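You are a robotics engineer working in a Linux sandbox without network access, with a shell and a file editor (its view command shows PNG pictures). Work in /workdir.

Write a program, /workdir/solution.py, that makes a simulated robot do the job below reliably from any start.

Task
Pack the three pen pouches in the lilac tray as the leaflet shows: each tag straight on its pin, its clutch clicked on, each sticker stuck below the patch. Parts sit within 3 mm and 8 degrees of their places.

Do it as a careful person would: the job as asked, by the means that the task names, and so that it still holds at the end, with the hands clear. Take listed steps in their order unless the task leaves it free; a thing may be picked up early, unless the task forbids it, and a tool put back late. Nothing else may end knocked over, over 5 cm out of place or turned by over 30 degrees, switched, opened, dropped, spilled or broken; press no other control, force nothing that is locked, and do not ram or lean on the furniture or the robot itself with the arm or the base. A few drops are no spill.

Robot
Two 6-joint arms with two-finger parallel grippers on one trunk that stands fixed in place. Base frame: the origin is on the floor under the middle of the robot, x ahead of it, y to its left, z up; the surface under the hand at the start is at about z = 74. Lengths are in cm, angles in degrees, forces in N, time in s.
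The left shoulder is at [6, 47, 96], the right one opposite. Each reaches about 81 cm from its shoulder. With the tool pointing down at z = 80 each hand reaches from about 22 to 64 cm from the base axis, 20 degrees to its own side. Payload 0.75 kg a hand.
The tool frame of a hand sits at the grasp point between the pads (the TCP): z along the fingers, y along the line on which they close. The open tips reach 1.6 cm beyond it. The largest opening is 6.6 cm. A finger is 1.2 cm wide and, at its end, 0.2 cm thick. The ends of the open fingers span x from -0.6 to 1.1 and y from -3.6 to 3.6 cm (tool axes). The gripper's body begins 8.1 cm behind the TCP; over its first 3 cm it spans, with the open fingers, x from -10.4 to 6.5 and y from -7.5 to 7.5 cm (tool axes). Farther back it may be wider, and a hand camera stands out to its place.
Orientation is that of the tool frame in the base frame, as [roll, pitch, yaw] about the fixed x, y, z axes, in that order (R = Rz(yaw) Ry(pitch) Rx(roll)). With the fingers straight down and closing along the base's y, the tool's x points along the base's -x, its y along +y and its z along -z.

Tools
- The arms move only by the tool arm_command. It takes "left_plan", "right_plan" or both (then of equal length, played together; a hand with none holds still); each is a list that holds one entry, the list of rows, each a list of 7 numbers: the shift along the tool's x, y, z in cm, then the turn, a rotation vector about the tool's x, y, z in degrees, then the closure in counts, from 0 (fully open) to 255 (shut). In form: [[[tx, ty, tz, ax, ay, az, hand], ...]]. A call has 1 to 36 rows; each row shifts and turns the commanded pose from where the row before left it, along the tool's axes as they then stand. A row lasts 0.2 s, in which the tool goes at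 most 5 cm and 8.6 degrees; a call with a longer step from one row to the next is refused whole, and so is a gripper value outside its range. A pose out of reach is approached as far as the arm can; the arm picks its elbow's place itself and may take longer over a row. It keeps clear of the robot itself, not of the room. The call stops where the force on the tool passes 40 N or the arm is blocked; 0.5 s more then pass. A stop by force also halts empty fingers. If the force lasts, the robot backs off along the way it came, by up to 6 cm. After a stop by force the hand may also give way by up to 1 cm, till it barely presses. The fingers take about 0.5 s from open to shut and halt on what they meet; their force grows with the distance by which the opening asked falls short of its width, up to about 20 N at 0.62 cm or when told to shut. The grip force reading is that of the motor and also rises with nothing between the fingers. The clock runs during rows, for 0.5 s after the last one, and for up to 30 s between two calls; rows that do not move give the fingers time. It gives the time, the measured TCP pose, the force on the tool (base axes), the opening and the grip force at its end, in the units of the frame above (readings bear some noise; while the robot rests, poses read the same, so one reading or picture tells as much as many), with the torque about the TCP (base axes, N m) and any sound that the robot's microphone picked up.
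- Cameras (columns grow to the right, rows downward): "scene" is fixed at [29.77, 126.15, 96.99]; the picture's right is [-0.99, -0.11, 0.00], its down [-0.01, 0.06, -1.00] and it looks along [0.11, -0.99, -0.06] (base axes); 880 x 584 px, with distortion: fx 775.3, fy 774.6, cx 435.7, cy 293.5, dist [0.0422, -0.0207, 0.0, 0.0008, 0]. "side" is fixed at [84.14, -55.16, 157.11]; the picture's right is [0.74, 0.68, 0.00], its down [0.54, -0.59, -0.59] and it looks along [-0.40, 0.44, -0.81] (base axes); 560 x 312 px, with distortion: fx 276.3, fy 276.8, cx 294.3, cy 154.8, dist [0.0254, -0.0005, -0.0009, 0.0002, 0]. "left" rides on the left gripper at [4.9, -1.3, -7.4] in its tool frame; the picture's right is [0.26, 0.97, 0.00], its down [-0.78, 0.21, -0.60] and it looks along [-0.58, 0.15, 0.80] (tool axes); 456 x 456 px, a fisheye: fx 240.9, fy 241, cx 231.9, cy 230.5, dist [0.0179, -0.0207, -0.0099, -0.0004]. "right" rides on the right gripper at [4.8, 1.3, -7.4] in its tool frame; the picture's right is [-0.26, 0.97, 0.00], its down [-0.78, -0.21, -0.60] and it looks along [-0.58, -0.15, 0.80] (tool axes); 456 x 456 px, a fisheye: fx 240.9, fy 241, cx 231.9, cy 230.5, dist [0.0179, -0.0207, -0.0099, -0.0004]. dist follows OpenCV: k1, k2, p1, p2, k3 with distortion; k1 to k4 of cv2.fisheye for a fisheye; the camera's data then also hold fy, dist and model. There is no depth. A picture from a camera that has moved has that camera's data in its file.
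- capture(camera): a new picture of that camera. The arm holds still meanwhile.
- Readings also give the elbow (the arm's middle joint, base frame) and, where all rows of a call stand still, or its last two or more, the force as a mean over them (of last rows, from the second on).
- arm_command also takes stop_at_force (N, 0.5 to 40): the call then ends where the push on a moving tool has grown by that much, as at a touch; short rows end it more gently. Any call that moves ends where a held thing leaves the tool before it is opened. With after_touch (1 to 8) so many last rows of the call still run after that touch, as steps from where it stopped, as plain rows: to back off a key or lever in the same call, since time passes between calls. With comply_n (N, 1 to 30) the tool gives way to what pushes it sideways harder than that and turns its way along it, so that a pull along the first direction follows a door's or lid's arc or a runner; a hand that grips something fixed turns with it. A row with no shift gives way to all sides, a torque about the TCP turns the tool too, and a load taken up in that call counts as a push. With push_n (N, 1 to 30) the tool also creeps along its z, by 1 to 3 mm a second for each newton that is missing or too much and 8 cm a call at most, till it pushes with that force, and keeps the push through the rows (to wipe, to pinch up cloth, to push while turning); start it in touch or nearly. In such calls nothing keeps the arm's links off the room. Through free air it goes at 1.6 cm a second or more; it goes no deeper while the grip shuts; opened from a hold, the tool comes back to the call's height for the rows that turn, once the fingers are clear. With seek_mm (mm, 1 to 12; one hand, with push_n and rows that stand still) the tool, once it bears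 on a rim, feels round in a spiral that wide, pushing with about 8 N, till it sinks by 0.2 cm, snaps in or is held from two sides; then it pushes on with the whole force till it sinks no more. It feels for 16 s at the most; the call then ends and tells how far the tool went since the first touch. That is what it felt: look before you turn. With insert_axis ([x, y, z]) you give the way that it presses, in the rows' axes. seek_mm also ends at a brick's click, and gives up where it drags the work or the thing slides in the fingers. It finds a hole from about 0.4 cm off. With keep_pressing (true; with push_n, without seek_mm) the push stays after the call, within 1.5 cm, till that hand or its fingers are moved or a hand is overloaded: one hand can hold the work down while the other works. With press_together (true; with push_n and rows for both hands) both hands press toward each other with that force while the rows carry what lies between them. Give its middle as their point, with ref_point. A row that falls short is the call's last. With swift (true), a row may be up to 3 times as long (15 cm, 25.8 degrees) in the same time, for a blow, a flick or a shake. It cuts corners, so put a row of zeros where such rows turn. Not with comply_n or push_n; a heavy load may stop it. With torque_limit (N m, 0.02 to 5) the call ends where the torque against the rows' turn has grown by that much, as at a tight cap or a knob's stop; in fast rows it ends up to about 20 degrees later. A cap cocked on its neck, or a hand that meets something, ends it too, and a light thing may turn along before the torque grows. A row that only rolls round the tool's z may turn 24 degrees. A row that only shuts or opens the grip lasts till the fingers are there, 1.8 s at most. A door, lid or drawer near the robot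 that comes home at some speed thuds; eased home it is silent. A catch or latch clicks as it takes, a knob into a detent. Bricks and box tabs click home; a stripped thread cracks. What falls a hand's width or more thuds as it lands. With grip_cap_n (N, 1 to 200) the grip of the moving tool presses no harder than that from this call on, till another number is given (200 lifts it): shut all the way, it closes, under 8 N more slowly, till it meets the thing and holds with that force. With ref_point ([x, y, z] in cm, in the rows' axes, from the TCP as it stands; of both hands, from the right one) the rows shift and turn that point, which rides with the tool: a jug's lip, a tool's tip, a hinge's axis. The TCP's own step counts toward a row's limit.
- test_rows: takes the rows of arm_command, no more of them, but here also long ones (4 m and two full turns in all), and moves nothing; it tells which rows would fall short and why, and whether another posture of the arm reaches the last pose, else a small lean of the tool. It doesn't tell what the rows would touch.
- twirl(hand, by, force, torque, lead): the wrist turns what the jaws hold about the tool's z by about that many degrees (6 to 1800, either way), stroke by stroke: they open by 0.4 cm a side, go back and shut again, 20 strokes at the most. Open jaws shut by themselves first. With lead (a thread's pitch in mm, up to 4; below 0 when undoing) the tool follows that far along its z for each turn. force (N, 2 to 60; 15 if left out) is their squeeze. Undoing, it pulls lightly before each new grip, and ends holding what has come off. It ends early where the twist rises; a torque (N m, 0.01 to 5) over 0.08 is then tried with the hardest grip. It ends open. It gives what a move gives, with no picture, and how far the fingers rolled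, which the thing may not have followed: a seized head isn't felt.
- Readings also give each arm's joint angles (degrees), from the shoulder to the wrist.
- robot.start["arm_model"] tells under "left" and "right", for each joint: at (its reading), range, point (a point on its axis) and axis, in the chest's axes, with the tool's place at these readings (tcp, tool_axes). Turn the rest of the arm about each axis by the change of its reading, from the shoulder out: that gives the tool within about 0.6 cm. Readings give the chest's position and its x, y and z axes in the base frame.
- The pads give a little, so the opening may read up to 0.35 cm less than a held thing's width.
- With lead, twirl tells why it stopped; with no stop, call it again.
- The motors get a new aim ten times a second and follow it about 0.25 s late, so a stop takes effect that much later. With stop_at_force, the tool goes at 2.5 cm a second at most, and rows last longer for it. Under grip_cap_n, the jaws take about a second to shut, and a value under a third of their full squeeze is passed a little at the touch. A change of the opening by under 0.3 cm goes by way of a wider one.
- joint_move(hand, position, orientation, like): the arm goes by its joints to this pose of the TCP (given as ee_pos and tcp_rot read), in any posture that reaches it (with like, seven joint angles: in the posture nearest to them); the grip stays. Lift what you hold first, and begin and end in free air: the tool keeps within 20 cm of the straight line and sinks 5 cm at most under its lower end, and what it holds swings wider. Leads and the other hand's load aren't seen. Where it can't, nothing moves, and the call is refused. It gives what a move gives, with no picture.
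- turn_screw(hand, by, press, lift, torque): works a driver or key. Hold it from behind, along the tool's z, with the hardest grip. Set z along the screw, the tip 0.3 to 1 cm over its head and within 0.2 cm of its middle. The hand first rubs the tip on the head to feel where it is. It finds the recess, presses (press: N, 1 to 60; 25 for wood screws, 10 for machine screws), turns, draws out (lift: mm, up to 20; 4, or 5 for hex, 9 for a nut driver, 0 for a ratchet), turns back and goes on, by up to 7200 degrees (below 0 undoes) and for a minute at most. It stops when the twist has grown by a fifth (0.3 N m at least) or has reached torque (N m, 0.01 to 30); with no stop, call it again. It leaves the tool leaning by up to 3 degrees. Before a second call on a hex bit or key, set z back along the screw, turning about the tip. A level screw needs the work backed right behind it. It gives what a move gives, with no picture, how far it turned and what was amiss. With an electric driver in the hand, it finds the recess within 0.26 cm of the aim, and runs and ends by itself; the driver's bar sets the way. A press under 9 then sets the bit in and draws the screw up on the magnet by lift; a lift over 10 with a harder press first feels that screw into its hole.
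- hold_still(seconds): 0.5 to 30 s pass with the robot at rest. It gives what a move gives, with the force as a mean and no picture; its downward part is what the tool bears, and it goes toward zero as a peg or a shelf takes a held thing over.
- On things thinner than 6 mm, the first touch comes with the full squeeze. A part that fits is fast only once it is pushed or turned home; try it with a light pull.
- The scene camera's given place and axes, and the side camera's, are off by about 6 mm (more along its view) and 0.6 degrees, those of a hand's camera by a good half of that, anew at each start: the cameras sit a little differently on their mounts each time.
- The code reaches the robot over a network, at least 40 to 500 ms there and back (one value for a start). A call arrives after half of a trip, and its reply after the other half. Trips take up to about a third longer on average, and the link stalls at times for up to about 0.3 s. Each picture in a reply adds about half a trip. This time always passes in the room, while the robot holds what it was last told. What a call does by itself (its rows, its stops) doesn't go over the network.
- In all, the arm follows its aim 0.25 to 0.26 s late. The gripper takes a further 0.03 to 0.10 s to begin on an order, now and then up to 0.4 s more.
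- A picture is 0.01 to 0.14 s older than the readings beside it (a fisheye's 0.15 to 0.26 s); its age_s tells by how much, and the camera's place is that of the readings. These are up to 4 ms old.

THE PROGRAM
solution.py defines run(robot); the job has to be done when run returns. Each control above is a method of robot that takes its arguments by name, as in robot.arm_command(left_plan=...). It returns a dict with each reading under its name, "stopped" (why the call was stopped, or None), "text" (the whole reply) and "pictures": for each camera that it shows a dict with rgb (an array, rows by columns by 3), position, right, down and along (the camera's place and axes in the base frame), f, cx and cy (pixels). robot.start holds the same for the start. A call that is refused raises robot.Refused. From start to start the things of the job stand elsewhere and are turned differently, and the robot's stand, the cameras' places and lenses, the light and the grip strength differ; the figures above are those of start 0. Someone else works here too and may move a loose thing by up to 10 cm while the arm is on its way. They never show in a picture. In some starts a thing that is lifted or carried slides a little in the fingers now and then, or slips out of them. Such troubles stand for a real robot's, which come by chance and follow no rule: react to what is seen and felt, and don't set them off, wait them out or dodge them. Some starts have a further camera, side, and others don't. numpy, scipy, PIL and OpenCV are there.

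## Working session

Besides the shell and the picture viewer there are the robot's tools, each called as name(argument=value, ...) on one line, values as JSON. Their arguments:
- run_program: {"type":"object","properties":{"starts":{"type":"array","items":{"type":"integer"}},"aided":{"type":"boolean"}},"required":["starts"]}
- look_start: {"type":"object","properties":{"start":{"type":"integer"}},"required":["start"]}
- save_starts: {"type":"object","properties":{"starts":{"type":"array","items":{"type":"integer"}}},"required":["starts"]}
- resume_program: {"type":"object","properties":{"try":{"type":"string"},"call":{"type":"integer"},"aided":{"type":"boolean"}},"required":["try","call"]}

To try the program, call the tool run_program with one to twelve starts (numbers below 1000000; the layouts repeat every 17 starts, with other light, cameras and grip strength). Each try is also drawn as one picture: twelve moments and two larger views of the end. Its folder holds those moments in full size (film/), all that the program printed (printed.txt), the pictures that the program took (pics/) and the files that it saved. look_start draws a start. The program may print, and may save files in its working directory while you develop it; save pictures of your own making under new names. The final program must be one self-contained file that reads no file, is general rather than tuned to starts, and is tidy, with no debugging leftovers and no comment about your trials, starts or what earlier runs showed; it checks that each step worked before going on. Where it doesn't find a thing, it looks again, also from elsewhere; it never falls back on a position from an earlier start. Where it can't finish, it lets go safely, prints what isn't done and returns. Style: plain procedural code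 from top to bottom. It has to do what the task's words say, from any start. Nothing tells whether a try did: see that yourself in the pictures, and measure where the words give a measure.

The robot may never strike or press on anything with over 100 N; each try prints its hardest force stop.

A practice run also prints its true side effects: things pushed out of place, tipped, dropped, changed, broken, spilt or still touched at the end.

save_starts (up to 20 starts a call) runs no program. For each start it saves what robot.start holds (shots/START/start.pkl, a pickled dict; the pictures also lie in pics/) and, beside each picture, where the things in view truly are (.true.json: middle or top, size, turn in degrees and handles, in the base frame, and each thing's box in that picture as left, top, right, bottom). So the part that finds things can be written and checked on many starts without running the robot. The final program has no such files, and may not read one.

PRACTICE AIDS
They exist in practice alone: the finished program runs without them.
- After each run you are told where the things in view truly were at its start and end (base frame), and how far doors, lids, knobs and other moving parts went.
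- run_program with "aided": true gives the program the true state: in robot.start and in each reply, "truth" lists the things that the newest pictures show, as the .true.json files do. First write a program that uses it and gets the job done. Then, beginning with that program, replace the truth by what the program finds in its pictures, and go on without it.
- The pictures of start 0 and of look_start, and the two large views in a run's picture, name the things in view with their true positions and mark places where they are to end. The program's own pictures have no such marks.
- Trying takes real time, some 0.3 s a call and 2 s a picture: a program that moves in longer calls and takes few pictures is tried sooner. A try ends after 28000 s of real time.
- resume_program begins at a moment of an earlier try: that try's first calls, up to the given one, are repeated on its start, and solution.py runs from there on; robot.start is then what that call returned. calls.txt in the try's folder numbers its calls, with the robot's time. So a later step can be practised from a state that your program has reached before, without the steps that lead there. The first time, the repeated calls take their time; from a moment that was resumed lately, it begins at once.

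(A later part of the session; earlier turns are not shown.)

```bash
cd /workdir; cat src/80_plan.py src/85_handle.py
```

```text
# ---------------------------------------------------------------- planning

HAND_OVER = 4.0                       # the cost of putting a thing down on its way, to take it anew


def variants(kind, poses):
    """The poses in which a thing would look the same."""
    return poses[..., None, :, :] @ np.array([level(ORIGIN, turn * DEG) for turn in kind.turns])


def holding_costs(job, kind, poses):
    """What it costs to hold a thing in each of these poses, with each grip and each arm."""
    up = np.einsum("...k,gkj->...gj", poses[..., 2, :3], kind.grips[:, :3, :3])
    pitch = np.arctan2(-up[..., 0], -up[..., 2]) / DEG
    usable = np.nonzero((-39 < pitch) & (pitch < 47) & (np.abs(up[..., 1]) < (0.22 if kind is CLUTCH else 0.45)))
    tips = poses[usable[:-1]] @ kind.grips[usable[-1]]
    costs = np.full((*pitch.shape, len(job.arms)), np.inf)
    leaning = ((pitch[usable] - 8) / 40) ** 2 + (up[..., 1][usable] / 0.2) ** 2
    costs[usable] = np.transpose([strain(arm, tips) + leaning for arm in job.arms.values()])
    return costs + kind.grip_costs[:, None] / 2


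def crowding(job, thing, pose, grip, putting):
    """A cost for holding a thing in this pose among the others; endless where the hand doesn't fit."""
    points = apply(pose @ grip, np.vstack([finger_points(gap) for gap in (thing.kind.opening, thing.kind.gap)]))
    above, fingers = (clearance(blocks_of(job, others(job, thing)), points + (0, 0, lift)) for lift in (0.55, 0))
    body = body_clearance(job, blocks_of(job, others(job, thing) + [altered(thing, pose=pose)]), pose @ grip)
    squeeze = max(0, -above, 0 if putting else -0.15 - fingers)
    if squeeze > 0.35 or body < -0.3:
        return np.inf
    return 2 * max(0, 0.7 - above) + 100 * squeeze + max(0, 2.5 - body) / 2 + 40 * max(0, 0.6 - body)


def misgivings(job, tip):
    """For each arm, a cost for a pose like those in which it has failed before."""
    return np.array([sum(3.0 for failed, pose in job.mishaps
                         if failed is arm and apart(pose, tip) < 3 and np.linalg.norm(turn_between(pose, tip)) < 14 * DEG)
                     for arm in job.arms.values()])


def cheapest_way(taking, putting, tolls):
    """The cheapest chain from site 0 of taking to site 0 of putting: its cost, and each leg's sites, grip and arm."""
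    to_go = np.r_[0, np.full(len(tolls), np.inf)]
    for _ in range(4):
        onward = putting + to_go[:, None, None]
        totals = taking + onward.min(axis=0)
        to_go[1:] = totals[1:].min(axis=(1, 2)) + tolls
    legs, site = [], 0
    while np.isfinite(totals[0].min()) and (site or not legs):
        grip, arm = np.unravel_index(np.argmin(totals[site]), totals.shape[1:])
        legs.append((site, np.argmin(onward[:, grip, arm]), grip, arm))
        site = legs[-1][1]
    return totals[0].min(), legs


def plan(job, thing, goal, stages=()):
    """The first move of the cheapest way to take a thing to a goal.

    Each stage is a pose in which the thing may be let go on the way and the pose in which it then lies.
    Only the holds of the best way so far are checked for room, till that way stays the best.
    """
    kind = thing.kind
    sites = np.array([[thing.pose] + [rest for _, rest in stages], [goal] + [end for end, _ in stages]])
    poses = variants(kind, sites)
    costs = holding_costs(job, kind, poses)
    best, checked = costs.min(axis=2), set()
    tolls = np.array([HAND_OVER + (apart(thing.pose, end) + apart(end, goal)) / 50 for end, _ in stages])
    for _ in range(500):
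        cost, legs = cheapest_way(*best, tolls)
        if not legs:
            break
        holds = [(putting, site, np.argmin(costs[putting, site, :, grip, arm]), grip)
                 for *ends, grip, arm in legs for putting, site in enumerate(ends)]
        if checked.issuperset(holds):
            _, site, grip, arm = legs[0]
            return SimpleNamespace(thing=thing, arm=job.arms[HANDS[arm]], grip=kind.grips[grip], cost=cost, direct=site == 0,
                                   start=poses[holds[0][:3]], end=poses[holds[1][:3]],
                                   rest=sites[0, site] if site else poses[holds[1][:3]])
        for hold in set(holds) - checked:
            pose, grip = poses[hold[:3]], kind.grips[hold[3]]
            costs[hold] += crowding(job, thing, pose, grip, hold[0]) + misgivings(job, pose @ grip)
            best[hold[:2]] = costs[hold[:2]].min(axis=0)
            checked.add(hold)
    return None


def free_spots(job, thing, half, yaws, spacing=2.5):
    """Level poses on the bare table or board with room for a rectangle."""
    blocks, spots = blocks_of(job, others(job, thing)), []
    places = lattice(15, 45, spacing).reshape(-1, 3) - (0.7, 0, 0)
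    for yaw in yaws:
        points = places[:, None] + lattice(*half, 0.7).reshape(-1, 3) @ about_z(yaw * DEG).T
        ground = heights(blocks, points)
        free = ((np.ptp(ground, axis=1) < 0.05) & (ground[:, 0] < BOARD + 0.05)
                & (points[..., 0].min(axis=1) > WORK_AREA[0, 0]) & (points[..., 0].max(axis=1) < LEAFLET_FOOT - 2))
        spots += [level((x, y, z), yaw * DEG) for (x, y, _), z in zip(places[free], ground[free, 0])]
    return spots


def is_vacant(job, thing, pose, half, floor):
    return heights(blocks_of(job, others(job, thing)), apply(pose, lattice(*half, 0.7))).max() < floor + 0.3


def pouch_stages(job, pouch):
    """A pouch can wait in a free pocket, either way round, or on a bare spot."""
    pockets = [goal_of(job, POUCH, colour) @ level(ORIGIN, yaw) for colour in POCKETS for yaw in (0, np.pi)]
    poses = ([pocket for pocket in pockets if is_vacant(job, pouch, pocket, (7.7, 2.1), POCKET_FLOOR)]
             + [raised(spot, POUCH_HEIGHT) for spot in free_spots(job, pouch, (9.1, 3.5), range(0, 360, 30))])
    return list(zip(poses, poses))


def tag_stages(job, tag):
    """A tag can wait on a free rail, on a bare spot, or on a packed pouch with two leaves' tips reaching over its sides.

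    One that has been found leaning may be let go leaning over a bare spot, and falls flat.
    """
    spots = [inverse(rail.into) @ level(ORIGIN, yaw) for rail in job.rails for yaw in (0, np.pi)]
    spots += [pouch.pose @ level((STICKER_AT, 0, 0), (diagonal + turn) * DEG) for pouch in things_of(job, POUCH) if pouch.home
              for diagonal, turn in product(TAG_DIAGONALS, (-12, 0, 12))]
    spots = [spot for spot in spots if is_vacant(job, tag, spot, (2.8, 2.8), spot[2, 3])]
    bare = free_spots(job, tag, (4.2, 4.2), range(0, 360, 45), 5)
    stages = [(raised(spot, TAG_THICKNESS),) * 2 for spot in spots + bare]
    if tilt_of(tag.pose) > 15 * DEG:
        stages += [(spot @ frame((0, 0, 1.4), about_x(roll * DEG)), raised(spot, TAG_THICKNESS)) for spot in bare for roll in (30, -30)]
    return stages


def clutch_stages(job, clutch):
    """A clutch can wait on a bare spot.  Let go 20 degrees short of lying or of standing, it falls the rest of the way."""
    stages = [(raised(spot, -FOOT[2]),) * 2 for spot in free_spots(job, clutch, (2.1, 2.1), [0])]
    if tilt_of(clutch.pose) > 45 * DEG:
        lifts = {tilt: -apply(clutch_pose(ORIGIN, tilt * DEG), CLUTCH_HULL)[:, 2].min() for tilt in (0, 20, 90, 110, 180)}
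        ways = [((180, 180), 0)] + list(product(((110, 90), (90, 90), (20, 0)), range(0, 360, 45)))
        for spot, (tilts, yaw) in product(free_spots(job, clutch, (2.8, 2.8), [0], 5), ways):
            stages.append([clutch_pose(raised(spot, lifts[tilt])[:3, 3], tilt * DEG, yaw * DEG) for tilt in tilts])
    return stages


def plan_for(job, thing, colour):
    goal = goal_of(job, thing.kind, colour)
    if thing.kind is POUCH and (thing.colour != colour or not is_vacant(job, thing, goal, (7.7, 2.1), POCKET_FLOOR)):
        return None
    move = plan(job, thing, goal)
    stages = {"pouch": pouch_stages, "tag": tag_stages, "clutch": clutch_stages}.get(thing.kind.name)
    if stages and (move is None or move.cost > HAND_OVER + 2):
        move = plan(job, thing, goal, stages(job, thing))
    return move and altered(move, colour=colour if move.direct else None)


def open_places(job, kind):
    """The colours that are ready for a thing of this kind, those farthest from where such things lie first."""
    needs = {"pouch": [], "tag": [POUCH], "clutch": [POUCH, TAG], "sticker": [POUCH]}[kind.name]
    colours = [colour for colour in POCKETS if not placed(job, kind, colour) and all(placed(job, need, colour) for need in needs)]
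    loose = [thing.pose for thing in things_of(job, kind) if not thing.home]
    return sorted(colours, key=lambda colour: -sum(apart(pose, goal_of(job, kind, colour)) for pose in loose))


def next_move(job, kind):
    """The best move for a kind of thing; what lies on the tray or has to be reached across it goes first."""
    loose = [thing for thing in things_of(job, kind) if not thing.home and thing.failures < 5]
    awkward = [thing for thing in loose if thing.pose[0, 3] > -TRAY_HALF[0] and abs(thing.pose[1, 3]) < TRAY_HALF[1] + 3]
    for things, colour in product((awkward, loose), open_places(job, kind)):
        moves = [move for move in (plan_for(job, thing, colour) for thing in things) if move]
        if moves:
            return min(moves, key=lambda move: move.cost + 2 * move.thing.failures)
    return None


# ---------------------------------------------------------------- picking and placing

PATCH_MARKS = oblong(PATCH_AT, 0, 0, 2.1, 2.1, 0.1)[::6]
# Where the clutch is aimed, try after try, from where the pin seems to be: along and across the camera's view.
PIN_SEARCH = 0.09 * np.array([(0, 0, 0), (-1, 0, 0), (1, 0, 0), (-2, 0, 0), (2, 0, 0), (0, 1, 0), (0, -1, 0),
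                              (-1, 1, 0), (1, -1, 0), (-1, -1, 0), (1, 1, 0), (0, 0, 0)])


def holds(arm, kind):
    return kind.width[0] < arm.opening < kind.width[1]


def finger_room(job, thing, tip):
    """How far fingers that hold a thing at this pose stay from all else; below nought they would touch first."""
    return clearance(blocks_of(job, others(job, thing)), apply(tip, finger_points(thing.kind.gap + 0.1)))


def find_again(job, move):
    """Look at a thing from close above its grip; True if it lies as planned."""
    arm, thing, kind = move.arm, move.thing, move.thing.kind
    for lift in (3, 6.5):
        travel(job, arm, viewpoint(job, arm, move.start @ move.grip, apply(thing.pose, kind.hull), lift))
        view = look(arm)
        pose = kind.see(job, view, thing.pose)
        if pose is not None:
            break
    else:
        job.mishaps.append((arm, move.start @ move.grip))
        forget(job, thing, thing.pose[:3, 3])
        note_things(job, view)
        return False
    planned, colour = move.start, thing.colour
    thing.pose, thing.distance = settled(pose), 0
    thing.colour = colour_of(view, pose) if kind is POUCH else None
    note_rail(job, thing)
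    move.start = min(variants(kind, thing.pose), key=lambda each: np.linalg.norm(turn_between(planned, each)))
    return (thing.colour == colour and apart(move.start, planned) < 1.5 and abs(move.start - planned)[2, 3] < 0.8
            and np.linalg.norm(turn_between(planned, move.start)) < 14 * DEG)


def reach_down(job, move, tip):
    """Lower the open fingers round a thing; True if they stand at the depth of its grip.

    A thin thing that lies flat is taken with the fingertips resting on the ground beside it.
    """
    arm, kind, depth = move.arm, move.thing.kind, tip[2, 3]
    if not (travel(job, arm, raised(tip, 2.6)) and home_in(arm, tip[:3, 3] + (0, 0, 1.0), tolerance=0.2 if kind is POUCH else 0.12)):
        return False
    if kind in DISCS and finger_room(altered(job, rails=[]), move.thing, raised(tip, -0.3)) < 0:
        sink_to(arm, depth - 0.4, push=1.5, step=0.22)
    elif kind is STICKER:
        sink_to(arm, depth, step=0.3, within=0.1, still=6)
    else:
        sink_to(arm, depth + 0.05, step=0.5)
    return place_of(arm)[2] < depth + 0.3


def clear_of_rail(tag, tip):
    """A grip on a tag, turned a little where the fingers' corners would pinch the rail under it as well."""
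    slant = wrapped(2 * np.arctan2(-tip[0, 1], tip[1, 1])) / 2
    excess = np.clip(slant - np.clip(slant, -48.5 * DEG, 48.5 * DEG), -7 * DEG, 7 * DEG)
    return level(tag.pose[:3, 3], -excess) @ frame(-tag.pose[:3, 3]) @ tip


def pick(job, move):
    """Take a thing up; the answer is its pose in the fingertips' frame, or None.  What feels heavy is set down again."""
    arm, thing, kind = move.arm, move.thing, move.thing.kind
    if arm.closure != closure_for(kind.opening):
        set_fingers(arm, kind.opening)
    if not find_again(job, move):
        return None
    tip = move.start @ move.grip
    if kind is TAG and is_on_rail(job, thing):
        tip = clear_of_rail(thing, tip)
    if reach_down(job, move, tip):
        for squeeze in (7, 20) if kind is TAG else (20,):
            set_fingers(arm, 0, squeeze)
    held = frame(apply(inverse(tip_pose(arm)), tip[:3, 3]) * (1, 0, 1)) @ inverse(move.grip)
    if arm.closure == 255 and holds(arm, kind):
        if rise(arm, 2.5) and holds(arm, kind) and arm.force[2] > -12:
            job.things = others(job, thing)
            return held
        sink_to(arm, tip[2, 3] + 0.3, push=3)
    thing.failures += 1
    job.mishaps.append((arm, tip))
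    let_go(arm, kind.opening)
    return None


def let_go(arm, opening):
    arm.load = []
    set_fingers(arm, opening)
    rise(arm, 2.5)


def see_held(job, view, kind, held):
    """A held thing's pose in the fingertips' frame, as the picture shows it; a small tilt is taken for noise."""
    tip = view.pose @ view.tips
    if kind is CLUTCH:
        fit = fit_clutch(view, tip @ held, [0.3, 0.3, 0.08, 0.02, 0.02, 0])
        pose = fit.pose if fit.share > 0.5 else None
    else:
        pose = see_pouch(job, view, tip @ held, [0]) if kind is POUCH else kind.see(job, view, tip @ held)
    if pose is None:
        return held
    seen = inverse(tip) @ pose
    change = inverse(held) @ seen
    if tilt_of(change) > (6 if kind is POUCH else 4) * DEG:
        return seen
    if kind is not POUCH or abs(yaw_of(change)) > 3 * DEG:
        held = held @ level(ORIGIN, yaw_of(change))
    return shifted(held, apply(seen, kind.lead) - apply(held, kind.lead))


def lies_true(job, move, held, goal):
    """Whether a new picture shows the held thing level and right over its goal."""
    kind, view = move.thing.kind, look(move.arm)
    pose = inverse(goal) @ view.pose @ view.tips @ see_held(job, view, kind, held)
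    return np.hypot(*(apply(pose, kind.lead) - kind.lead)[:2]) < 0.2 and tilt_of(pose) < 12 * DEG and abs(yaw_of(pose)) < 6 * DEG


def click_on(arm, foot, seat):
    """Feel a clutch onto the pin's tip and push it home; True once it has clicked."""
    arm.heard = ""
    sink_to(arm, seat[2] + 1.0, foot, push=2.5, step=0.3)
    sink_to(arm, seat[2] + 0.35, foot, push=2.5, step=0.2)
    for _ in range(10 if place_of(arm, foot)[2] < seat[2] + 0.55 else 0):
        if "snap" in arm.heard or arm.force[2] > arm.drag + 9:
            break
        slide(arm, (0, 0, -0.25))
    return "snap" in arm.heard


def lower(job, move, held, goal, attempt):
    """Bring a held thing down onto its goal; True once it is there."""
    arm, thing, kind = move.arm, move.thing, move.thing.kind
    lead, target = apply(held, kind.lead), apply(goal, kind.lead)
    if kind is CLUTCH and move.colour:
        target += about_z(yaw_of(camera_pose(arm)[:, [2]])) @ PIN_SEARCH[attempt]
    if not home_in(arm, target + (0, 0, kind.hover), lead, kind.tolerance if move.colour else 0.12):
        return False
    if kind is CLUTCH and move.colour:
        return click_on(arm, lead, target)
    rest = target[2] + max(0, -finger_room(job, thing, goal @ inverse(held)))
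    sink_to(arm, rest + (0.3 if kind is STICKER else 0), lead, push=3, step=0.4)
    if move.colour and kind is not POUCH and not lies_true(job, move, held, goal):
        return False
    if kind is STICKER:
        sink_to(arm, rest - 0.3, lead, push=4, step=0.2)
    return place_of(arm, lead)[2] < rest + 0.4


def deliver(job, move, held):
    """Carry a held thing to the move's end and set it down; True if it got there."""
    arm, thing, kind, goal = move.arm, move.thing, move.thing.kind, move.end
    pouch = placed(job, POUCH, move.colour) if move.colour and kind is not POUCH else None
    marks = apply(pouch.pose, PATCH_MARKS) if pouch else apply(goal, lattice(3, 3, 3)).reshape(-1, 3)
    tip, unseen = goal @ move.grip, 0
    for attempt in range(len(PIN_SEARCH) if pouch and kind is CLUTCH else 4):
        arm.load = [apply(held, kind.hull)]
        travel(job, arm, viewpoint(job, arm, tip, marks, kind.hover + 1.2 + 2 * unseen))
        if not holds(arm, kind):
            return False
        view = look(arm)
        held = see_held(job, view, kind, held)
        mask_out(view, apply(view.pose @ view.tips @ held, kind.hull))
        moved = sight_pouch(job, view, pouch) if pouch else sight_tray(job, view) if kind is POUCH and is_over_tray(job, goal) else np.eye(4)
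        if moved is None and pouch and unseen:
            moved = sight_tray(job, view)
        if moved is None and unseen < 2:
            unseen += 1
            continue
        goal = goal if moved is None else moved @ goal
        turned = goal @ inverse(held)
        tip = turned if np.isfinite(strain(arm, turned)) and body_clearance(job, blocks_of(job, job.things), turned) > 0.3 else goal @ move.grip
        thing.pose = goal
        if travel(job, arm, raised(tip, kind.hover + 1.7)) and holds(arm, kind) and lower(job, move, held, goal, attempt):
            return True
        if not holds(arm, kind):
            return False
        rise(arm, 2)
    return False


def press_down(job, arm, sticker):
    """Press a sticker's middle with the shut fingertips."""
    set_fingers(arm, 0)
    corner = finger_corners(0)[0, 0] * (1, 0, 1)
    corner = corner[np.argmin((corner @ arm.meant.T)[:, 2])] * (abs(arm.meant[2, 0]) > 0.05)
    if home_in(arm, sticker.pose[:3, 3] + (0, 0, 0.8), corner, 0.35):
        sink_to(arm, sticker.pose[2, 3] - 0.8, corner, push=5, step=0.35)
    rise(arm, 2.5)
    set_fingers(arm, STICKER.opening)


def carry_out(job, move):
    """Pick a thing up and put it where the move ends, or else back where it lay."""
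    arm, thing, kind = move.arm, move.thing, move.thing.kind
    held = pick(job, move)
    if held is None:
        return
    done = deliver(job, move, held)
    if not done and holds(arm, kind):
        thing.failures += 1
        job.mishaps.append((arm, move.end @ move.grip))
        move = altered(move, end=move.start, rest=move.start, colour=None)
        done = deliver(job, move, held)
    if not done and holds(arm, kind):
        sink_to(arm, TABLE, push=3)
    lost_at, arm.heard = place_of(arm), ""
    let_go(arm, kind.release)
    if not done:
        return forget(job, thing, lost_at)
    thing.pose = thing.pose @ inverse(move.end) @ move.rest
    job.things.append(thing)
    if move.colour and kind is CLUTCH:
        thing.home = None if "pop" in arm.heard else move.colour
    elif move.colour:
        if kind is STICKER:
            press_down(job, arm, thing)
        check(job, thing, move.colour, arm)
    thing.failures += bool(move.colour and not thing.home)


# ---------------------------------------------------------------- checking

def is_in_place(thing, miss):
    """Whether a thing that lies like this from its goal may stay; a tag on its pin can be turned straight later."""
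    kind = thing.kind
    shift = apply(miss, kind.lead) - kind.lead
    reach = 0.29 if kind is POUCH or thing.failures > 1 else 0.22
    return (tilt_of(miss) < 8 * DEG and abs(yaw_of(miss)) < (16 if kind is TAG else 6.5) * DEG
            and np.hypot(*shift[:2]) < reach and abs(shift[2]) < 0.4)


def check(job, thing, colour, arm=None):
    """Look whether a thing is in its place, from near where an arm stands and then from elsewhere."""
    kind, pouch = thing.kind, placed(job, POUCH, colour)
    clutch = placed(job, CLUTCH, colour) if kind is TAG else None
    marks = np.vstack([apply(thing.pose, kind.hull), apply((pouch or thing).pose, PATCH_MARKS)])
    for swing in (None, 0, 30, -30)[arm is None:]:
        if swing is None:
            travel(job, arm, viewpoint(job, arm, frame(place_of(arm), arm.meant), marks, 0.5))
        view = look(arm) if swing is None else look_at(job, marks.mean(axis=0), 5, swing)
        base = sight_tray(job, view) if kind is POUCH else sight_pouch(job, view, pouch)
        if clutch:
            mask_out(view, apply(clutch.pose, CLUTCH_HULL))
        pose = kind.see(job, view, thing.pose)
        if pose is not None and (base is not None or kind is POUCH):
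            break
    if pose is not None:
        thing.pose = settled(pose)
        thing.home = colour if clutch or is_in_place(thing, inverse(goal_of(job, kind, colour)) @ pose) else None
    elif not clutch:
        forget(job, thing, thing.pose[:3, 3])


def is_askew(job, tag):
    return bool(tag.home) and abs(yaw_of(inverse(goal_of(job, TAG, tag.home)) @ tag.pose)) > 5.5 * DEG


def straighten(job, tag):
    """Pinch a pouch at its tag's rear leaves: the tag is barely narrower than the pouch, so this turns it straight."""
    pouch = placed(job, POUCH, tag.home)
    costs = holding_costs(job, PINCH, pouch.pose[None])[0]
    grip, hand = np.unravel_index(np.argmin(costs), costs.shape)
    arm, grip = job.arms[HANDS[hand]], PINCH.grips[grip]
    set_fingers(arm, FULL_OPENING)
    travel(job, arm, viewpoint(job, arm, pouch.pose @ grip, apply(pouch.pose, PATCH_MARKS), 3))
    if sight_pouch(job, look(arm), pouch) is not None:
        tip = pouch.pose @ grip
        if (travel(job, arm, raised(tip, 2.8)) and home_in(arm, tip[:3, 3] + (0, 0, 1.2), tolerance=0.1)
                and sink_to(arm, tip[2, 3], push=3, step=0.4)):
            set_fingers(arm, 0, 7)
        let_go(arm, FULL_OPENING)
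    check(job, tag, tag.home, arm)


def review(job, kinds):
    """Look once more at the placed things of these kinds, and turn tags straight that have swivelled."""
    for kind, colour in product(kinds, POCKETS):
        if placed(job, kind, colour):
            check(job, placed(job, kind, colour), colour)
    for tag in things_of(job, TAG) * 3:
        if is_askew(job, tag):
            straighten(job, tag)


def do_step(job, kind):
    """Put all things of one kind in their places; where no move is found, look more closely, then at everything afresh."""
    stuck = 0
    for _ in range(40):
        if not open_places(job, kind) or stuck > 4:
            break
        if not all_known(job, kind):
            search(job, [kind])
        elif stuck > 1:
            job.things = [thing for thing in job.things if thing.home]
            search(job, KINDS)
        if stuck:
            look_closely(job, kind)
        move = next_move(job, kind)
        stuck = 0 if move else stuck + 1
        if move:
            carry_out(job, move)


def pack(job):
    """Follow the leaflet: pouches, tags, clutches, stickers."""
    if not (find_tray(job) and all(calibrate(job, arm) for arm in job.arms.values())):
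        return print("The tray wasn't made out.")
    job.hint = np.array([0, 25, 0])
    search(job, KINDS)
    for kind, reviewed in ((POUCH, []), (TAG, []), (CLUTCH, [TAG]), (STICKER, [TAG, STICKER])):
        do_step(job, kind)
        review(job, reviewed)
    if open_places(job, STICKER):
        do_step(job, STICKER)


def withdraw(job):
    """Set down what is still held, and take the hand well clear."""
    arm = job.working
    if arm and arm.load:
        sink_to(arm, TABLE, push=3)
        let_go(arm, FULL_OPENING)
    if arm:
        park(job, arm)


def run(robot):
    job = new_job(robot)
    try:
        pack(job)
    except (robot.Refused, RuntimeError) as trouble:
        print("The work had to stop:", trouble)
    with suppress(robot.Refused, RuntimeError):
        withdraw(job)
    for kind, colour in product(KINDS, POCKETS):
        if not placed(job, kind, colour):
            print(f"Not done: the {colour} pouch" + ("" if kind is POUCH else f"'s {kind.name}") + " isn't in its place.")
    for tag in things_of(job, TAG):
        if is_askew(job, tag):
            print(f"Not done: the {tag.home} pouch's tag isn't quite straight.")
```

```bash
cd /workdir; cat src/00_head.py src/10_frames.py src/20_arm.py src/30_motion.py src/40_camera.py
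```

```text
"""Pack three pen pouches in the tray, then give each its tag, its clutch and its sticker.

Lengths are in cm and angles in radians.  The world frame is the tray's frame as first seen:
its origin is the middle of the tray's top, x points away from the robot and z up.  Each arm's
true pose is learnt from its hand camera's views of the tray, and every grasp and placement is
aimed from close pictures and checked afterwards.
"""
from contextlib import suppress
from itertools import product
from types import SimpleNamespace

import cv2
import numpy as np
from scipy.optimize import least_squares
from scipy.spatial.transform import Rotation

DEG = np.pi / 180
HANDS = ("right", "left")
ORIGIN = np.zeros(3)


# ---------------------------------------------------------------- frames

def frame(position=(0, 0, 0), rotation=None):
    pose = np.eye(4)
    pose[:3, 3] = position
    if rotation is not None:
        pose[:3, :3] = rotation
    return pose


def about_x(angle):
    c, s = np.cos(angle), np.sin(angle)
    return np.array([[1, 0, 0], [0, c, -s], [0, s, c]])


def about_y(angle):
    c, s = np.cos(angle), np.sin(angle)
    return np.array([[c, 0, s], [0, 1, 0], [-s, 0, c]])


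def about_z(angle):
    c, s = np.cos(angle), np.sin(angle)
    return np.array([[c, -s, 0], [s, c, 0], [0, 0, 1]])


def twist(six):
    """The pose for a shift and a rotation vector."""
    return frame(six[:3], cv2.Rodrigues(np.array(six[3:6], float))[0])


def turn_between(a, b):
    """The rotation vector, in world axes, that takes pose a to pose b."""
    return Rotation.from_matrix(b[:3, :3] @ a[:3, :3].T).as_rotvec()


def inverse(pose):
    return frame(-pose[:3, :3].T @ pose[:3, 3], pose[:3, :3].T)


def apply(pose, points):
    return np.asarray(points, float) @ pose[:3, :3].T + pose[:3, 3]


def shifted(pose, shift):
    return frame(pose[:3, 3] + shift, pose[:3, :3])


def raised(pose, height):
    return shifted(pose, (0, 0, height))


def level(position, yaw=0.0):
    return frame(position, about_z(yaw))


def yaw_of(pose):
    return np.arctan2(pose[1, 0], pose[0, 0])


def tilt_of(pose):
    return np.arccos(np.clip(pose[2, 2], -1, 1))


def wrapped(angle):
    return (angle + np.pi) % (2 * np.pi) - np.pi


def pointing(position, yaw=0.0, pitch=0.0):
    """A tool pose with the fingers down, leaning by pitch toward the heading yaw."""
    return frame(position, about_z(yaw) @ about_y(np.pi - pitch))


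def backed(pose, distance):
    """A tool pose drawn back along its fingers."""
    return pose @ frame((0, 0, -distance))


def six_of(pose):
    return np.r_[pose[:3, 3], cv2.Rodrigues(pose[:3, :3])[0].ravel()]


def apart(a, b):
    """How far two poses lie from each other, seen from above."""
    return np.hypot(*(a[:2, 3] - b[:2, 3]))


# ---------------------------------------------------------------- arm model

JOINTS = [0, 1, 3, 4, 5, 6]
FINGERTIP = (0.35, 0, 1.6)            # the point between the ends of the fingers, from the TCP
# Spread of an arm's unknowns: joint zeros; sag of shoulder, elbow and wrist; camera mount; base.
ERROR_SPREAD = np.r_[np.array([1.5, 1.0, 1.0, 4.0, 4.0, 2.0, 0.4, 0.3, 0.2]) * DEG,
                     0.5, 0.5, 0.8, [0.6 * DEG] * 3, [2.5] * 3, [0.4 * DEG, 0.4 * DEG, 2 * DEG]]
MOUNT, BASE = slice(9, 15), slice(15, 21)
# How far a joint's command leads the joint when it moves down and when it moves up.
SLACK = np.array([[-0.28, -1.55, -0.3, -0.1, -0.3, -0.2], [0.28, 0.15, 0.45, 0.1, -0.1, 0.2]]) * DEG
SLACK_DOUBT = np.array([0.3, 1.5, 1.0, 0.4, 0.4, 0.4]) * DEG
TIGHTEST = np.array([180, 180, 151, 180, 180, 180]) * DEG   # bent any more, the elbow brings the hand against its own arm
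STRAIGHTEST = 16 * DEG                                    # bent any less, the elbow locks
TRAY_GUESS = np.array([46, -12, 76.5])                    # where, in the base frame, the search for the tray begins


def new_arm(robot, hand):
    start = robot.start
    model = start["arm_model"][hand]
    points = np.array(model["point"])[JOINTS]
    at = np.array(model["at"])[JOINTS] * DEG
    upper = points[2] - points[1]
    arm = SimpleNamespace(
        robot=robot, hand=hand, side=np.sign(model["axis"][0][2]),
        shoulder=points[1] + start["chest position"], upper=np.linalg.norm(upper),
        bend=np.arctan2(np.hypot(*upper[:2]), upper[2]) - at[1],
        fore=np.linalg.norm(points[4] - points[2]), wrist=np.linalg.norm(model["tcp"] - points[4]),
        limits=np.array(model["range"])[JOINTS].T * DEG, slack=SLACK.copy(), closure=0, drag=4.0, load=[], heard="",
        errors=np.zeros(len(ERROR_SPREAD)), base=frame(-TRAY_GUESS), sightings=[], fingers_seen=False)
    take_readings(arm, start)
    arm.aim = arm.q.copy()
    arm.mount = inverse(forward(arm, arm.q)) @ stated_camera(start["pictures"][hand])
    arm.tips = inverse(arm.mount) @ frame(FINGERTIP)
    arm.meant = tip_pose(arm)[:3, :3]
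    arm.view = view_of(arm, start["pictures"][hand])
    return arm


def forward(arm, q):
    """The TCP's pose in the base frame for the joint angles q."""
    swing = about_z(arm.side * q[0])
    a, b = q[1] + arm.bend, q[1] + q[2]
    wrist = arm.shoulder + swing @ (arm.upper * np.sin(a) + arm.fore * np.sin(b), 0,
                                    arm.upper * np.cos(a) + arm.fore * np.cos(b))
    axes = swing @ about_y(b) @ about_z(arm.side * q[3]) @ about_y(q[4]) @ about_z(arm.side * q[5])
    return frame(wrist + arm.wrist * axes[:, 2], axes)


def backward(arm, pose):
    """The joint angles for TCP poses in the base frame, or for the nearest ones within reach."""
    x, y, z = np.moveaxis(pose[..., :3, 3] - arm.wrist * pose[..., :3, 2] - arm.shoulder, -1, 0)
    span = np.clip(np.sqrt(x * x + y * y + z * z), 5, (arm.upper + arm.fore) * np.cos(STRAIGHTEST / 2))
    swing, lean = np.arctan2(y, x), np.arctan2(np.hypot(x, y), z)
    upper = lean - np.arccos((arm.upper ** 2 + span ** 2 - arm.fore ** 2) / (2 * arm.upper * span)) - arm.bend
    fore = lean + np.arccos((arm.fore ** 2 + span ** 2 - arm.upper ** 2) / (2 * arm.fore * span))
    east, north, up = np.moveaxis(pose[..., :3, :3], (-2, -1), (0, 1))
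    ahead, aside = np.cos(swing) * east + np.sin(swing) * north, np.cos(swing) * north - np.sin(swing) * east
    across, along = np.cos(fore) * ahead - np.sin(fore) * up, np.sin(fore) * ahead + np.cos(fore) * up
    return np.stack([arm.side * swing, upper, fore - upper, arm.side * np.arctan2(aside[2], across[2]),
                     np.arccos(np.clip(along[2], -1, 1)), arm.side * np.arctan2(along[1], -along[0])], axis=-1)


def jacobian(arm, q):
    pose = forward(arm, q)
    columns = []
    for step in np.eye(6) * 1e-5:
        near = forward(arm, q + step)
        spin = near[:3, :3] @ pose[:3, :3].T
        columns.append(np.r_[near[:3, 3] - pose[:3, 3], spin[2, 1], spin[0, 2], spin[1, 0]] / 1e-5)
    return np.array(columns).T


def sharpened(arm, q, read, turn_error):
    """Blend rounded joint angles with a finer reading of the TCP's pose."""
    pose = forward(arm, q)
    weight = np.repeat([1 / 0.012, 1 / turn_error], 3)
    slope = jacobian(arm, q) * weight[:, None]
    miss = np.r_[read[:3, 3] - pose[:3, 3], turn_between(pose, read)] * weight
    return q + np.linalg.solve(slope.T @ slope + np.eye(6) / 0.001 ** 2, slope.T @ miss)


def take_readings(arm, reply):
    axes = Rotation.from_euler("xyz", reply[arm.hand + "_tcp_rot"], degrees=True).as_matrix()
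    arm.q = sharpened(arm, np.array(reply[arm.hand + "_joint angles"])[JOINTS] * DEG,
                      frame(reply[arm.hand + "_ee_pos"], axes), 0.001)
    arm.opening = reply[arm.hand + "_opening"]
    arm.force = np.array(reply.get(arm.hand + "_mean force", reply[arm.hand + "_wrist_force"]))
    arm.heard += str(reply.get("heard") or "")
    arm.reply = reply


def joint_errors(arm, q, errors):
    """What has to be added to the read joint angles to get the true ones."""
    upper, fore, roll, nod = q[..., 1] + arm.bend, q[..., 1] + q[..., 2], arm.side * q[..., 3], q[..., 4]
    sag = errors[8] + 0.25 * DEG
    return errors[:6] + np.stack([0 * nod, errors[6] * (np.sin(upper) + 0.6 * np.sin(fore) - 1.3), errors[7] * (np.sin(fore) - 1),
                                  -sag * arm.side * np.sin(fore) * np.sin(roll) * np.sin(nod),
                                  sag * (np.cos(fore) * np.sin(nod) + np.sin(fore) * np.cos(roll) * np.cos(nod)), 0 * nod], axis=-1)


def camera_pose(arm, q=None, errors=None):
    """The hand camera's true pose in the world."""
    q = arm.q if q is None else q
    errors = arm.errors if errors is None else errors
    return (twist(errors[BASE]) @ arm.base @ forward(arm, q + joint_errors(arm, q, errors))
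            @ arm.mount @ twist(errors[MOUNT]))


def tip_pose(arm, q=None):
    """The true pose, in the world, of the point between the fingertips."""
    return camera_pose(arm, q) @ arm.tips


def joints_for(arm, tip):
    """The joint readings at which the fingertips are at this world pose."""
    q = backward(arm, inverse(twist(arm.errors[BASE]) @ arm.base) @ tip
                 @ inverse(arm.mount @ twist(arm.errors[MOUNT]) @ arm.tips))
    return q - joint_errors(arm, q - arm.errors[:6], arm.errors)


def strain(arm, tip):
    """A cost for reaching poses: it grows toward a stretched elbow and the joints' stops, and is endless beyond."""
    q = joints_for(arm, tip)
    room = 2.5 * np.minimum(q - arm.limits[0], np.minimum(arm.limits[1], TIGHTEST) - q).min(axis=-1)
    ease = np.minimum(room, np.minimum(q[..., 2] - arm.bend - 14 * DEG, 2 * q[..., 4] - 20 * DEG)) / DEG
    twisted = (q[..., 3] / (90 * DEG)) ** 2 + (q[..., 5] / (140 * DEG)) ** 2
    return np.where(ease < 5, np.inf, (np.maximum(0, 26 - ease) / 12) ** 2 + twisted)


def heading(arm, place):
    """The direction from the arm's shoulder to a place."""
    x, y, _ = place - apply(arm.base, arm.shoulder)
    return np.arctan2(y, x)


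# ---------------------------------------------------------------- motion

def play(arm, aims, closure=None, still=2, **options):
    """Lead the arm through joint commands, one row each, and read where it has come to rest."""
    closures = np.broadcast_to(arm.closure if closure is None else closure, len(aims) + still)
    rows, pose = [], forward(arm, arm.aim)
    for aim in aims:
        following = forward(arm, aim)
        step = inverse(pose) @ following
        rows.append([*step[:3, 3], *Rotation.from_matrix(step[:3, :3]).as_rotvec(degrees=True)])
        pose = following
    rows = np.column_stack([rows + [[0] * 6] * still, closures]).astype(float).tolist()
    for first in range(0, len(rows), 36):
        reply = arm.robot.arm_command(**{arm.hand + "_plan": [rows[first:first + 36]]}, **options)
        take_readings(arm, reply)
        stopped = reply["stopped"] or any("out of reach" in name for name in reply)
        if stopped:
            break
    arm.closure = closures[-1]
    if stopped:
        arm.aim = arm.q.copy()
    elif len(aims):
        arm.aim = np.array(aims[-1])
    return not stopped


def in_rows(arm, corners, step):
    """Cut a path through joint space into rows no longer than step, with a soft start and stop."""
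    path = np.vstack([corners[:1]] + [np.linspace(a, b, 7)[1:] for a, b in zip(corners[:-1], corners[1:])])
    poses = [forward(arm, q) for q in path]
    needs = [max(np.linalg.norm(b[:3, 3] - a[:3, 3]) / step, np.linalg.norm(turn_between(a, b)) / (7 * DEG),
                 np.abs(change[:3]).max() / (1.5 * step * DEG), np.abs(change).max() / (9 * DEG)) + 1e-6
             for a, b, change in zip(poses[:-1], poses[1:], np.diff(path, axis=0))]
    marks = np.r_[0, np.cumsum(needs)]
    count = int(marks[-1]) + 4
    speeds = np.minimum(1, (np.minimum(np.arange(count), np.arange(count)[::-1]) + 0.5) / 3)
    reached = np.cumsum(speeds) / speeds.sum() * marks[-1]
    return list(np.stack([np.interp(reached, marks, column) for column in path.T], axis=1))


def learn_slack(arm, before):
    """A joint that has just moved shows where that edge of its slack lies.

    A lead far outside the usual slack means that the robot's command isn't where it was taken to be.
    """
    lead = np.clip(arm.aim - arm.q, SLACK[0] - SLACK_DOUBT, SLACK[1] + SLACK_DOUBT)
    moved, width = arm.q - before, SLACK[1] - SLACK[0]
    low = np.clip(arm.slack[0], lead - width, lead)
    low = np.where(moved > 0.1 * DEG, lead - width, np.where(moved < -0.1 * DEG, lead, low))
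    arm.aim, arm.slack = arm.q + lead, np.array([low, low + width])


def follow(arm, path, step=3.0):
    """Move through joint positions, with each joint's slack taken up."""
    corners, before, q = [arm.aim], arm.q, arm.q
    for following in np.clip(path, arm.limits[0] + 0.5 * DEG, arm.limits[1] - 0.5 * DEG):
        before, q = q, following
        corners.append(q + np.where(q > before, arm.slack[1], arm.slack[0]))
    arrived = play(arm, in_rows(arm, corners, step))
    if arrived:
        learn_slack(arm, np.where((arm.q - before) * (q - before) > 0, before, arm.q))
    return arrived


def go(arm, *tips, step=3.0):
    arm.meant = tips[-1][:3, :3]
    return follow(arm, [joints_for(arm, tip) for tip in tips], step)


def rise(arm, height):
    """Lift the fingertips straight up; the joints' slack is taken up first."""
    tip = frame(tip_pose(arm)[:3, 3], arm.meant)
    return go(arm, raised(tip, 0.05), *(raised(tip, height * k / 3) for k in (1, 2, 3)), step=1.0)


def slide(arm, *shifts, still=2):
    """Shift the commanded pose without turning it; small turns would jolt the wrist."""
    pose, aims = forward(arm, arm.aim), []
    for shift in shifts:
        count = max(1, round(np.linalg.norm(shift) / 0.4))
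        aims += [backward(arm, shifted(pose, np.multiply(shift, (k + 1) / count))) for k in range(count)]
        pose = shifted(pose, shift)
    return play(arm, aims, still=still)


def place_of(arm, point=ORIGIN):
    """Where a point that rides with the fingertips is."""
    return apply(tip_pose(arm), point)


def sink_to(arm, height, point=ORIGIN, push=4.0, step=0.6, within=0.12, still=2):
    """Lower a point that rides with the fingertips to a height; False if it meets something or stalls first."""
    lefts = [np.inf] * 10
    for _ in range(40):
        lefts.append(place_of(arm, point)[2] - height)
        if lefts[-1] < within:
            return True
        before = arm.q
        if (lefts[-11] - lefts[-1] < 0.25 or not slide(arm, (0, 0, -np.clip(0.85 * lefts[-1], 0.2, step)), still=still)
                or arm.force[2] > arm.drag + push):
            break
        if arm.force[2] < arm.drag + 0.7:
            learn_slack(arm, before)
    return False


def home_in(arm, goal, point=ORIGIN, tolerance=0.15, tries=7):
    """Bring a point that rides with the fingertips onto a goal in free air, from above.

    The joints stick, so a small miss can't be corrected in place: the hand draws back and comes in
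    again the same way, with its command shifted by what was missed.  On the way down it feels how
    much of the force reading is the joints' own drag.
    """
    aside = about_z(heading(arm, goal))[:, 1]
    for attempt in range(tries):
        shift = (goal - place_of(arm, point)) * (1 if attempt < 2 else 0.6) + (0, 0, 0.15)
        if not slide(arm, (0, 0, shift[2] + 2), shift * (1, 1, 0) + 0.9 * aside, -0.9 * aside - (0, 0, 0.8), (0, 0, -1.2)):
            return False
        arm.drag = np.clip(arm.force[2], arm.drag if attempt else 2, 5)
        if not sink_to(arm, goal[2], point, within=0.3):
            return False
        miss = goal - place_of(arm, point)
        if np.hypot(*miss[:2]) < tolerance + 0.012 * attempt and miss[2] < 0.25:
            break
    return np.hypot(*miss[:2]) < tolerance + 0.15


def closure_for(opening):
    return np.clip(np.round(255 * (1 - opening / FULL_OPENING)), 0, 255)


def set_fingers(arm, opening, squeeze=20):
    return play(arm, [], closure_for(opening), still=6, grip_cap_n=squeeze)


# ---------------------------------------------------------------- cameras

def stated_camera(picture):
    u, _, vt = np.linalg.svd(np.array([picture["right"], picture["down"], picture["along"]], float).T)
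    return frame(picture["position"], u @ vt)


def develop(view, rgb):
    """Give a view its colours, freed of their cast by the grey of the fingers, and its images in linear light."""
    cast = (np.median(rgb[view.lens > view.clear], axis=0) + 4) / (1.09, 1, 0.88)
    view.rgb = np.float32(rgb * cast[1] / cast)
    red, green, blue = np.moveaxis(255 * (view.rgb / 255) ** 1.9, 2, 0).copy()
    view.grey, view.green, view.yellow = (red + green + blue) / 3, green, (red + green) / 2 - 3 * blue


def view_of(arm, picture):
    arm.q = sharpened(arm, arm.q, stated_camera(picture) @ inverse(arm.mount), 0.0002)
    view = SimpleNamespace(arm=arm, q=arm.q.copy(), pose=camera_pose(arm), tips=arm.tips, opening=arm.opening,
                           focal=np.array([picture["f"], picture["fy"]]),
                           centre=np.array([picture["cx"], picture["cy"]]), dist=picture["dist"])
    rows, columns = np.indices(picture["rgb"].shape[:2])
    view.clear = np.float32(np.hypot(columns - view.centre[0], rows - view.centre[1]) < 1.02 * view.focal[0])
    view.clear[:3] = view.clear[-3:] = view.clear[:, :3] = view.clear[:, -3:] = 0
    view.lens = view.clear.copy()
    mask_fingers(view)
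    develop(view, np.float32(picture["rgb"]))
    return view


def look(arm):
    return view_of(arm, arm.robot.capture(camera=arm.hand)["pictures"][arm.hand])


def altered(view, **changes):
    return SimpleNamespace(**{**vars(view), **changes})


def stretch(view, angle):
    k, square = view.dist, angle * angle
    return 1 + square * (k[0] + square * (k[1] + square * (k[2] + square * k[3])))


def project(view, points):
    """The pixels of world points; those beyond the lens's rim land far outside the picture."""
    local = (np.asarray(points, float) - view.pose[:3, 3]) @ view.pose[:3, :3]
    radius = np.hypot(local[..., :1], local[..., 1:2]) + 1e-9
    angle = np.arctan2(radius, local[..., 2:])
    return view.centre + view.focal * local[..., :2] / radius * np.where(angle < 1.2, angle * stretch(view, angle), 9)


def rays(view, pixels):
    flat = (np.asarray(pixels, float) - view.centre) / view.focal
    radius = angle = np.linalg.norm(flat, axis=-1, keepdims=True) + 1e-9
    for _ in range(8):
        angle = radius / stretch(view, angle)
    return np.concatenate([flat / radius * np.sin(angle), np.cos(angle)], axis=-1) @ view.pose[:3, :3].T


def on_level(view, pixels, height):
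    """Where the rays of these pixels meet a level plane."""
    along = rays(view, pixels)
    return view.pose[:3, 3] + along * (height - view.pose[2, 3]) / np.minimum(along[..., 2:], -0.02)


def sample(image, pixels):
    pixels = np.asarray(pixels, np.float32)
    grid = pixels if pixels.ndim == 3 else pixels.reshape(-1, 1, 2)
    return cv2.remap(image, grid, None, cv2.INTER_LINEAR).reshape(pixels.shape[:-1] + image.shape[2:])


def lattice(half_x, half_y, cell):
    x, y = np.meshgrid(*(np.arange(-round(half / cell), round(half / cell) + 1) * cell for half in (half_x, half_y)),
                       indexing="ij")
    return np.stack([x, y, 0 * x], axis=-1)


def plan_view(view, pose, half_x, half_y, cell):
    """The picture laid flat on the x-y plane of a pose: its colours, where they count, and the places."""
    places = apply(pose, lattice(half_x, half_y, cell))
    pixels = project(view, places)
    return sample(view.rgb, pixels), sample(view.clear, pixels) > 0.9, places


def blurred(image, width):
    return cv2.GaussianBlur(image.astype(np.float32), (0, 0), width)
```

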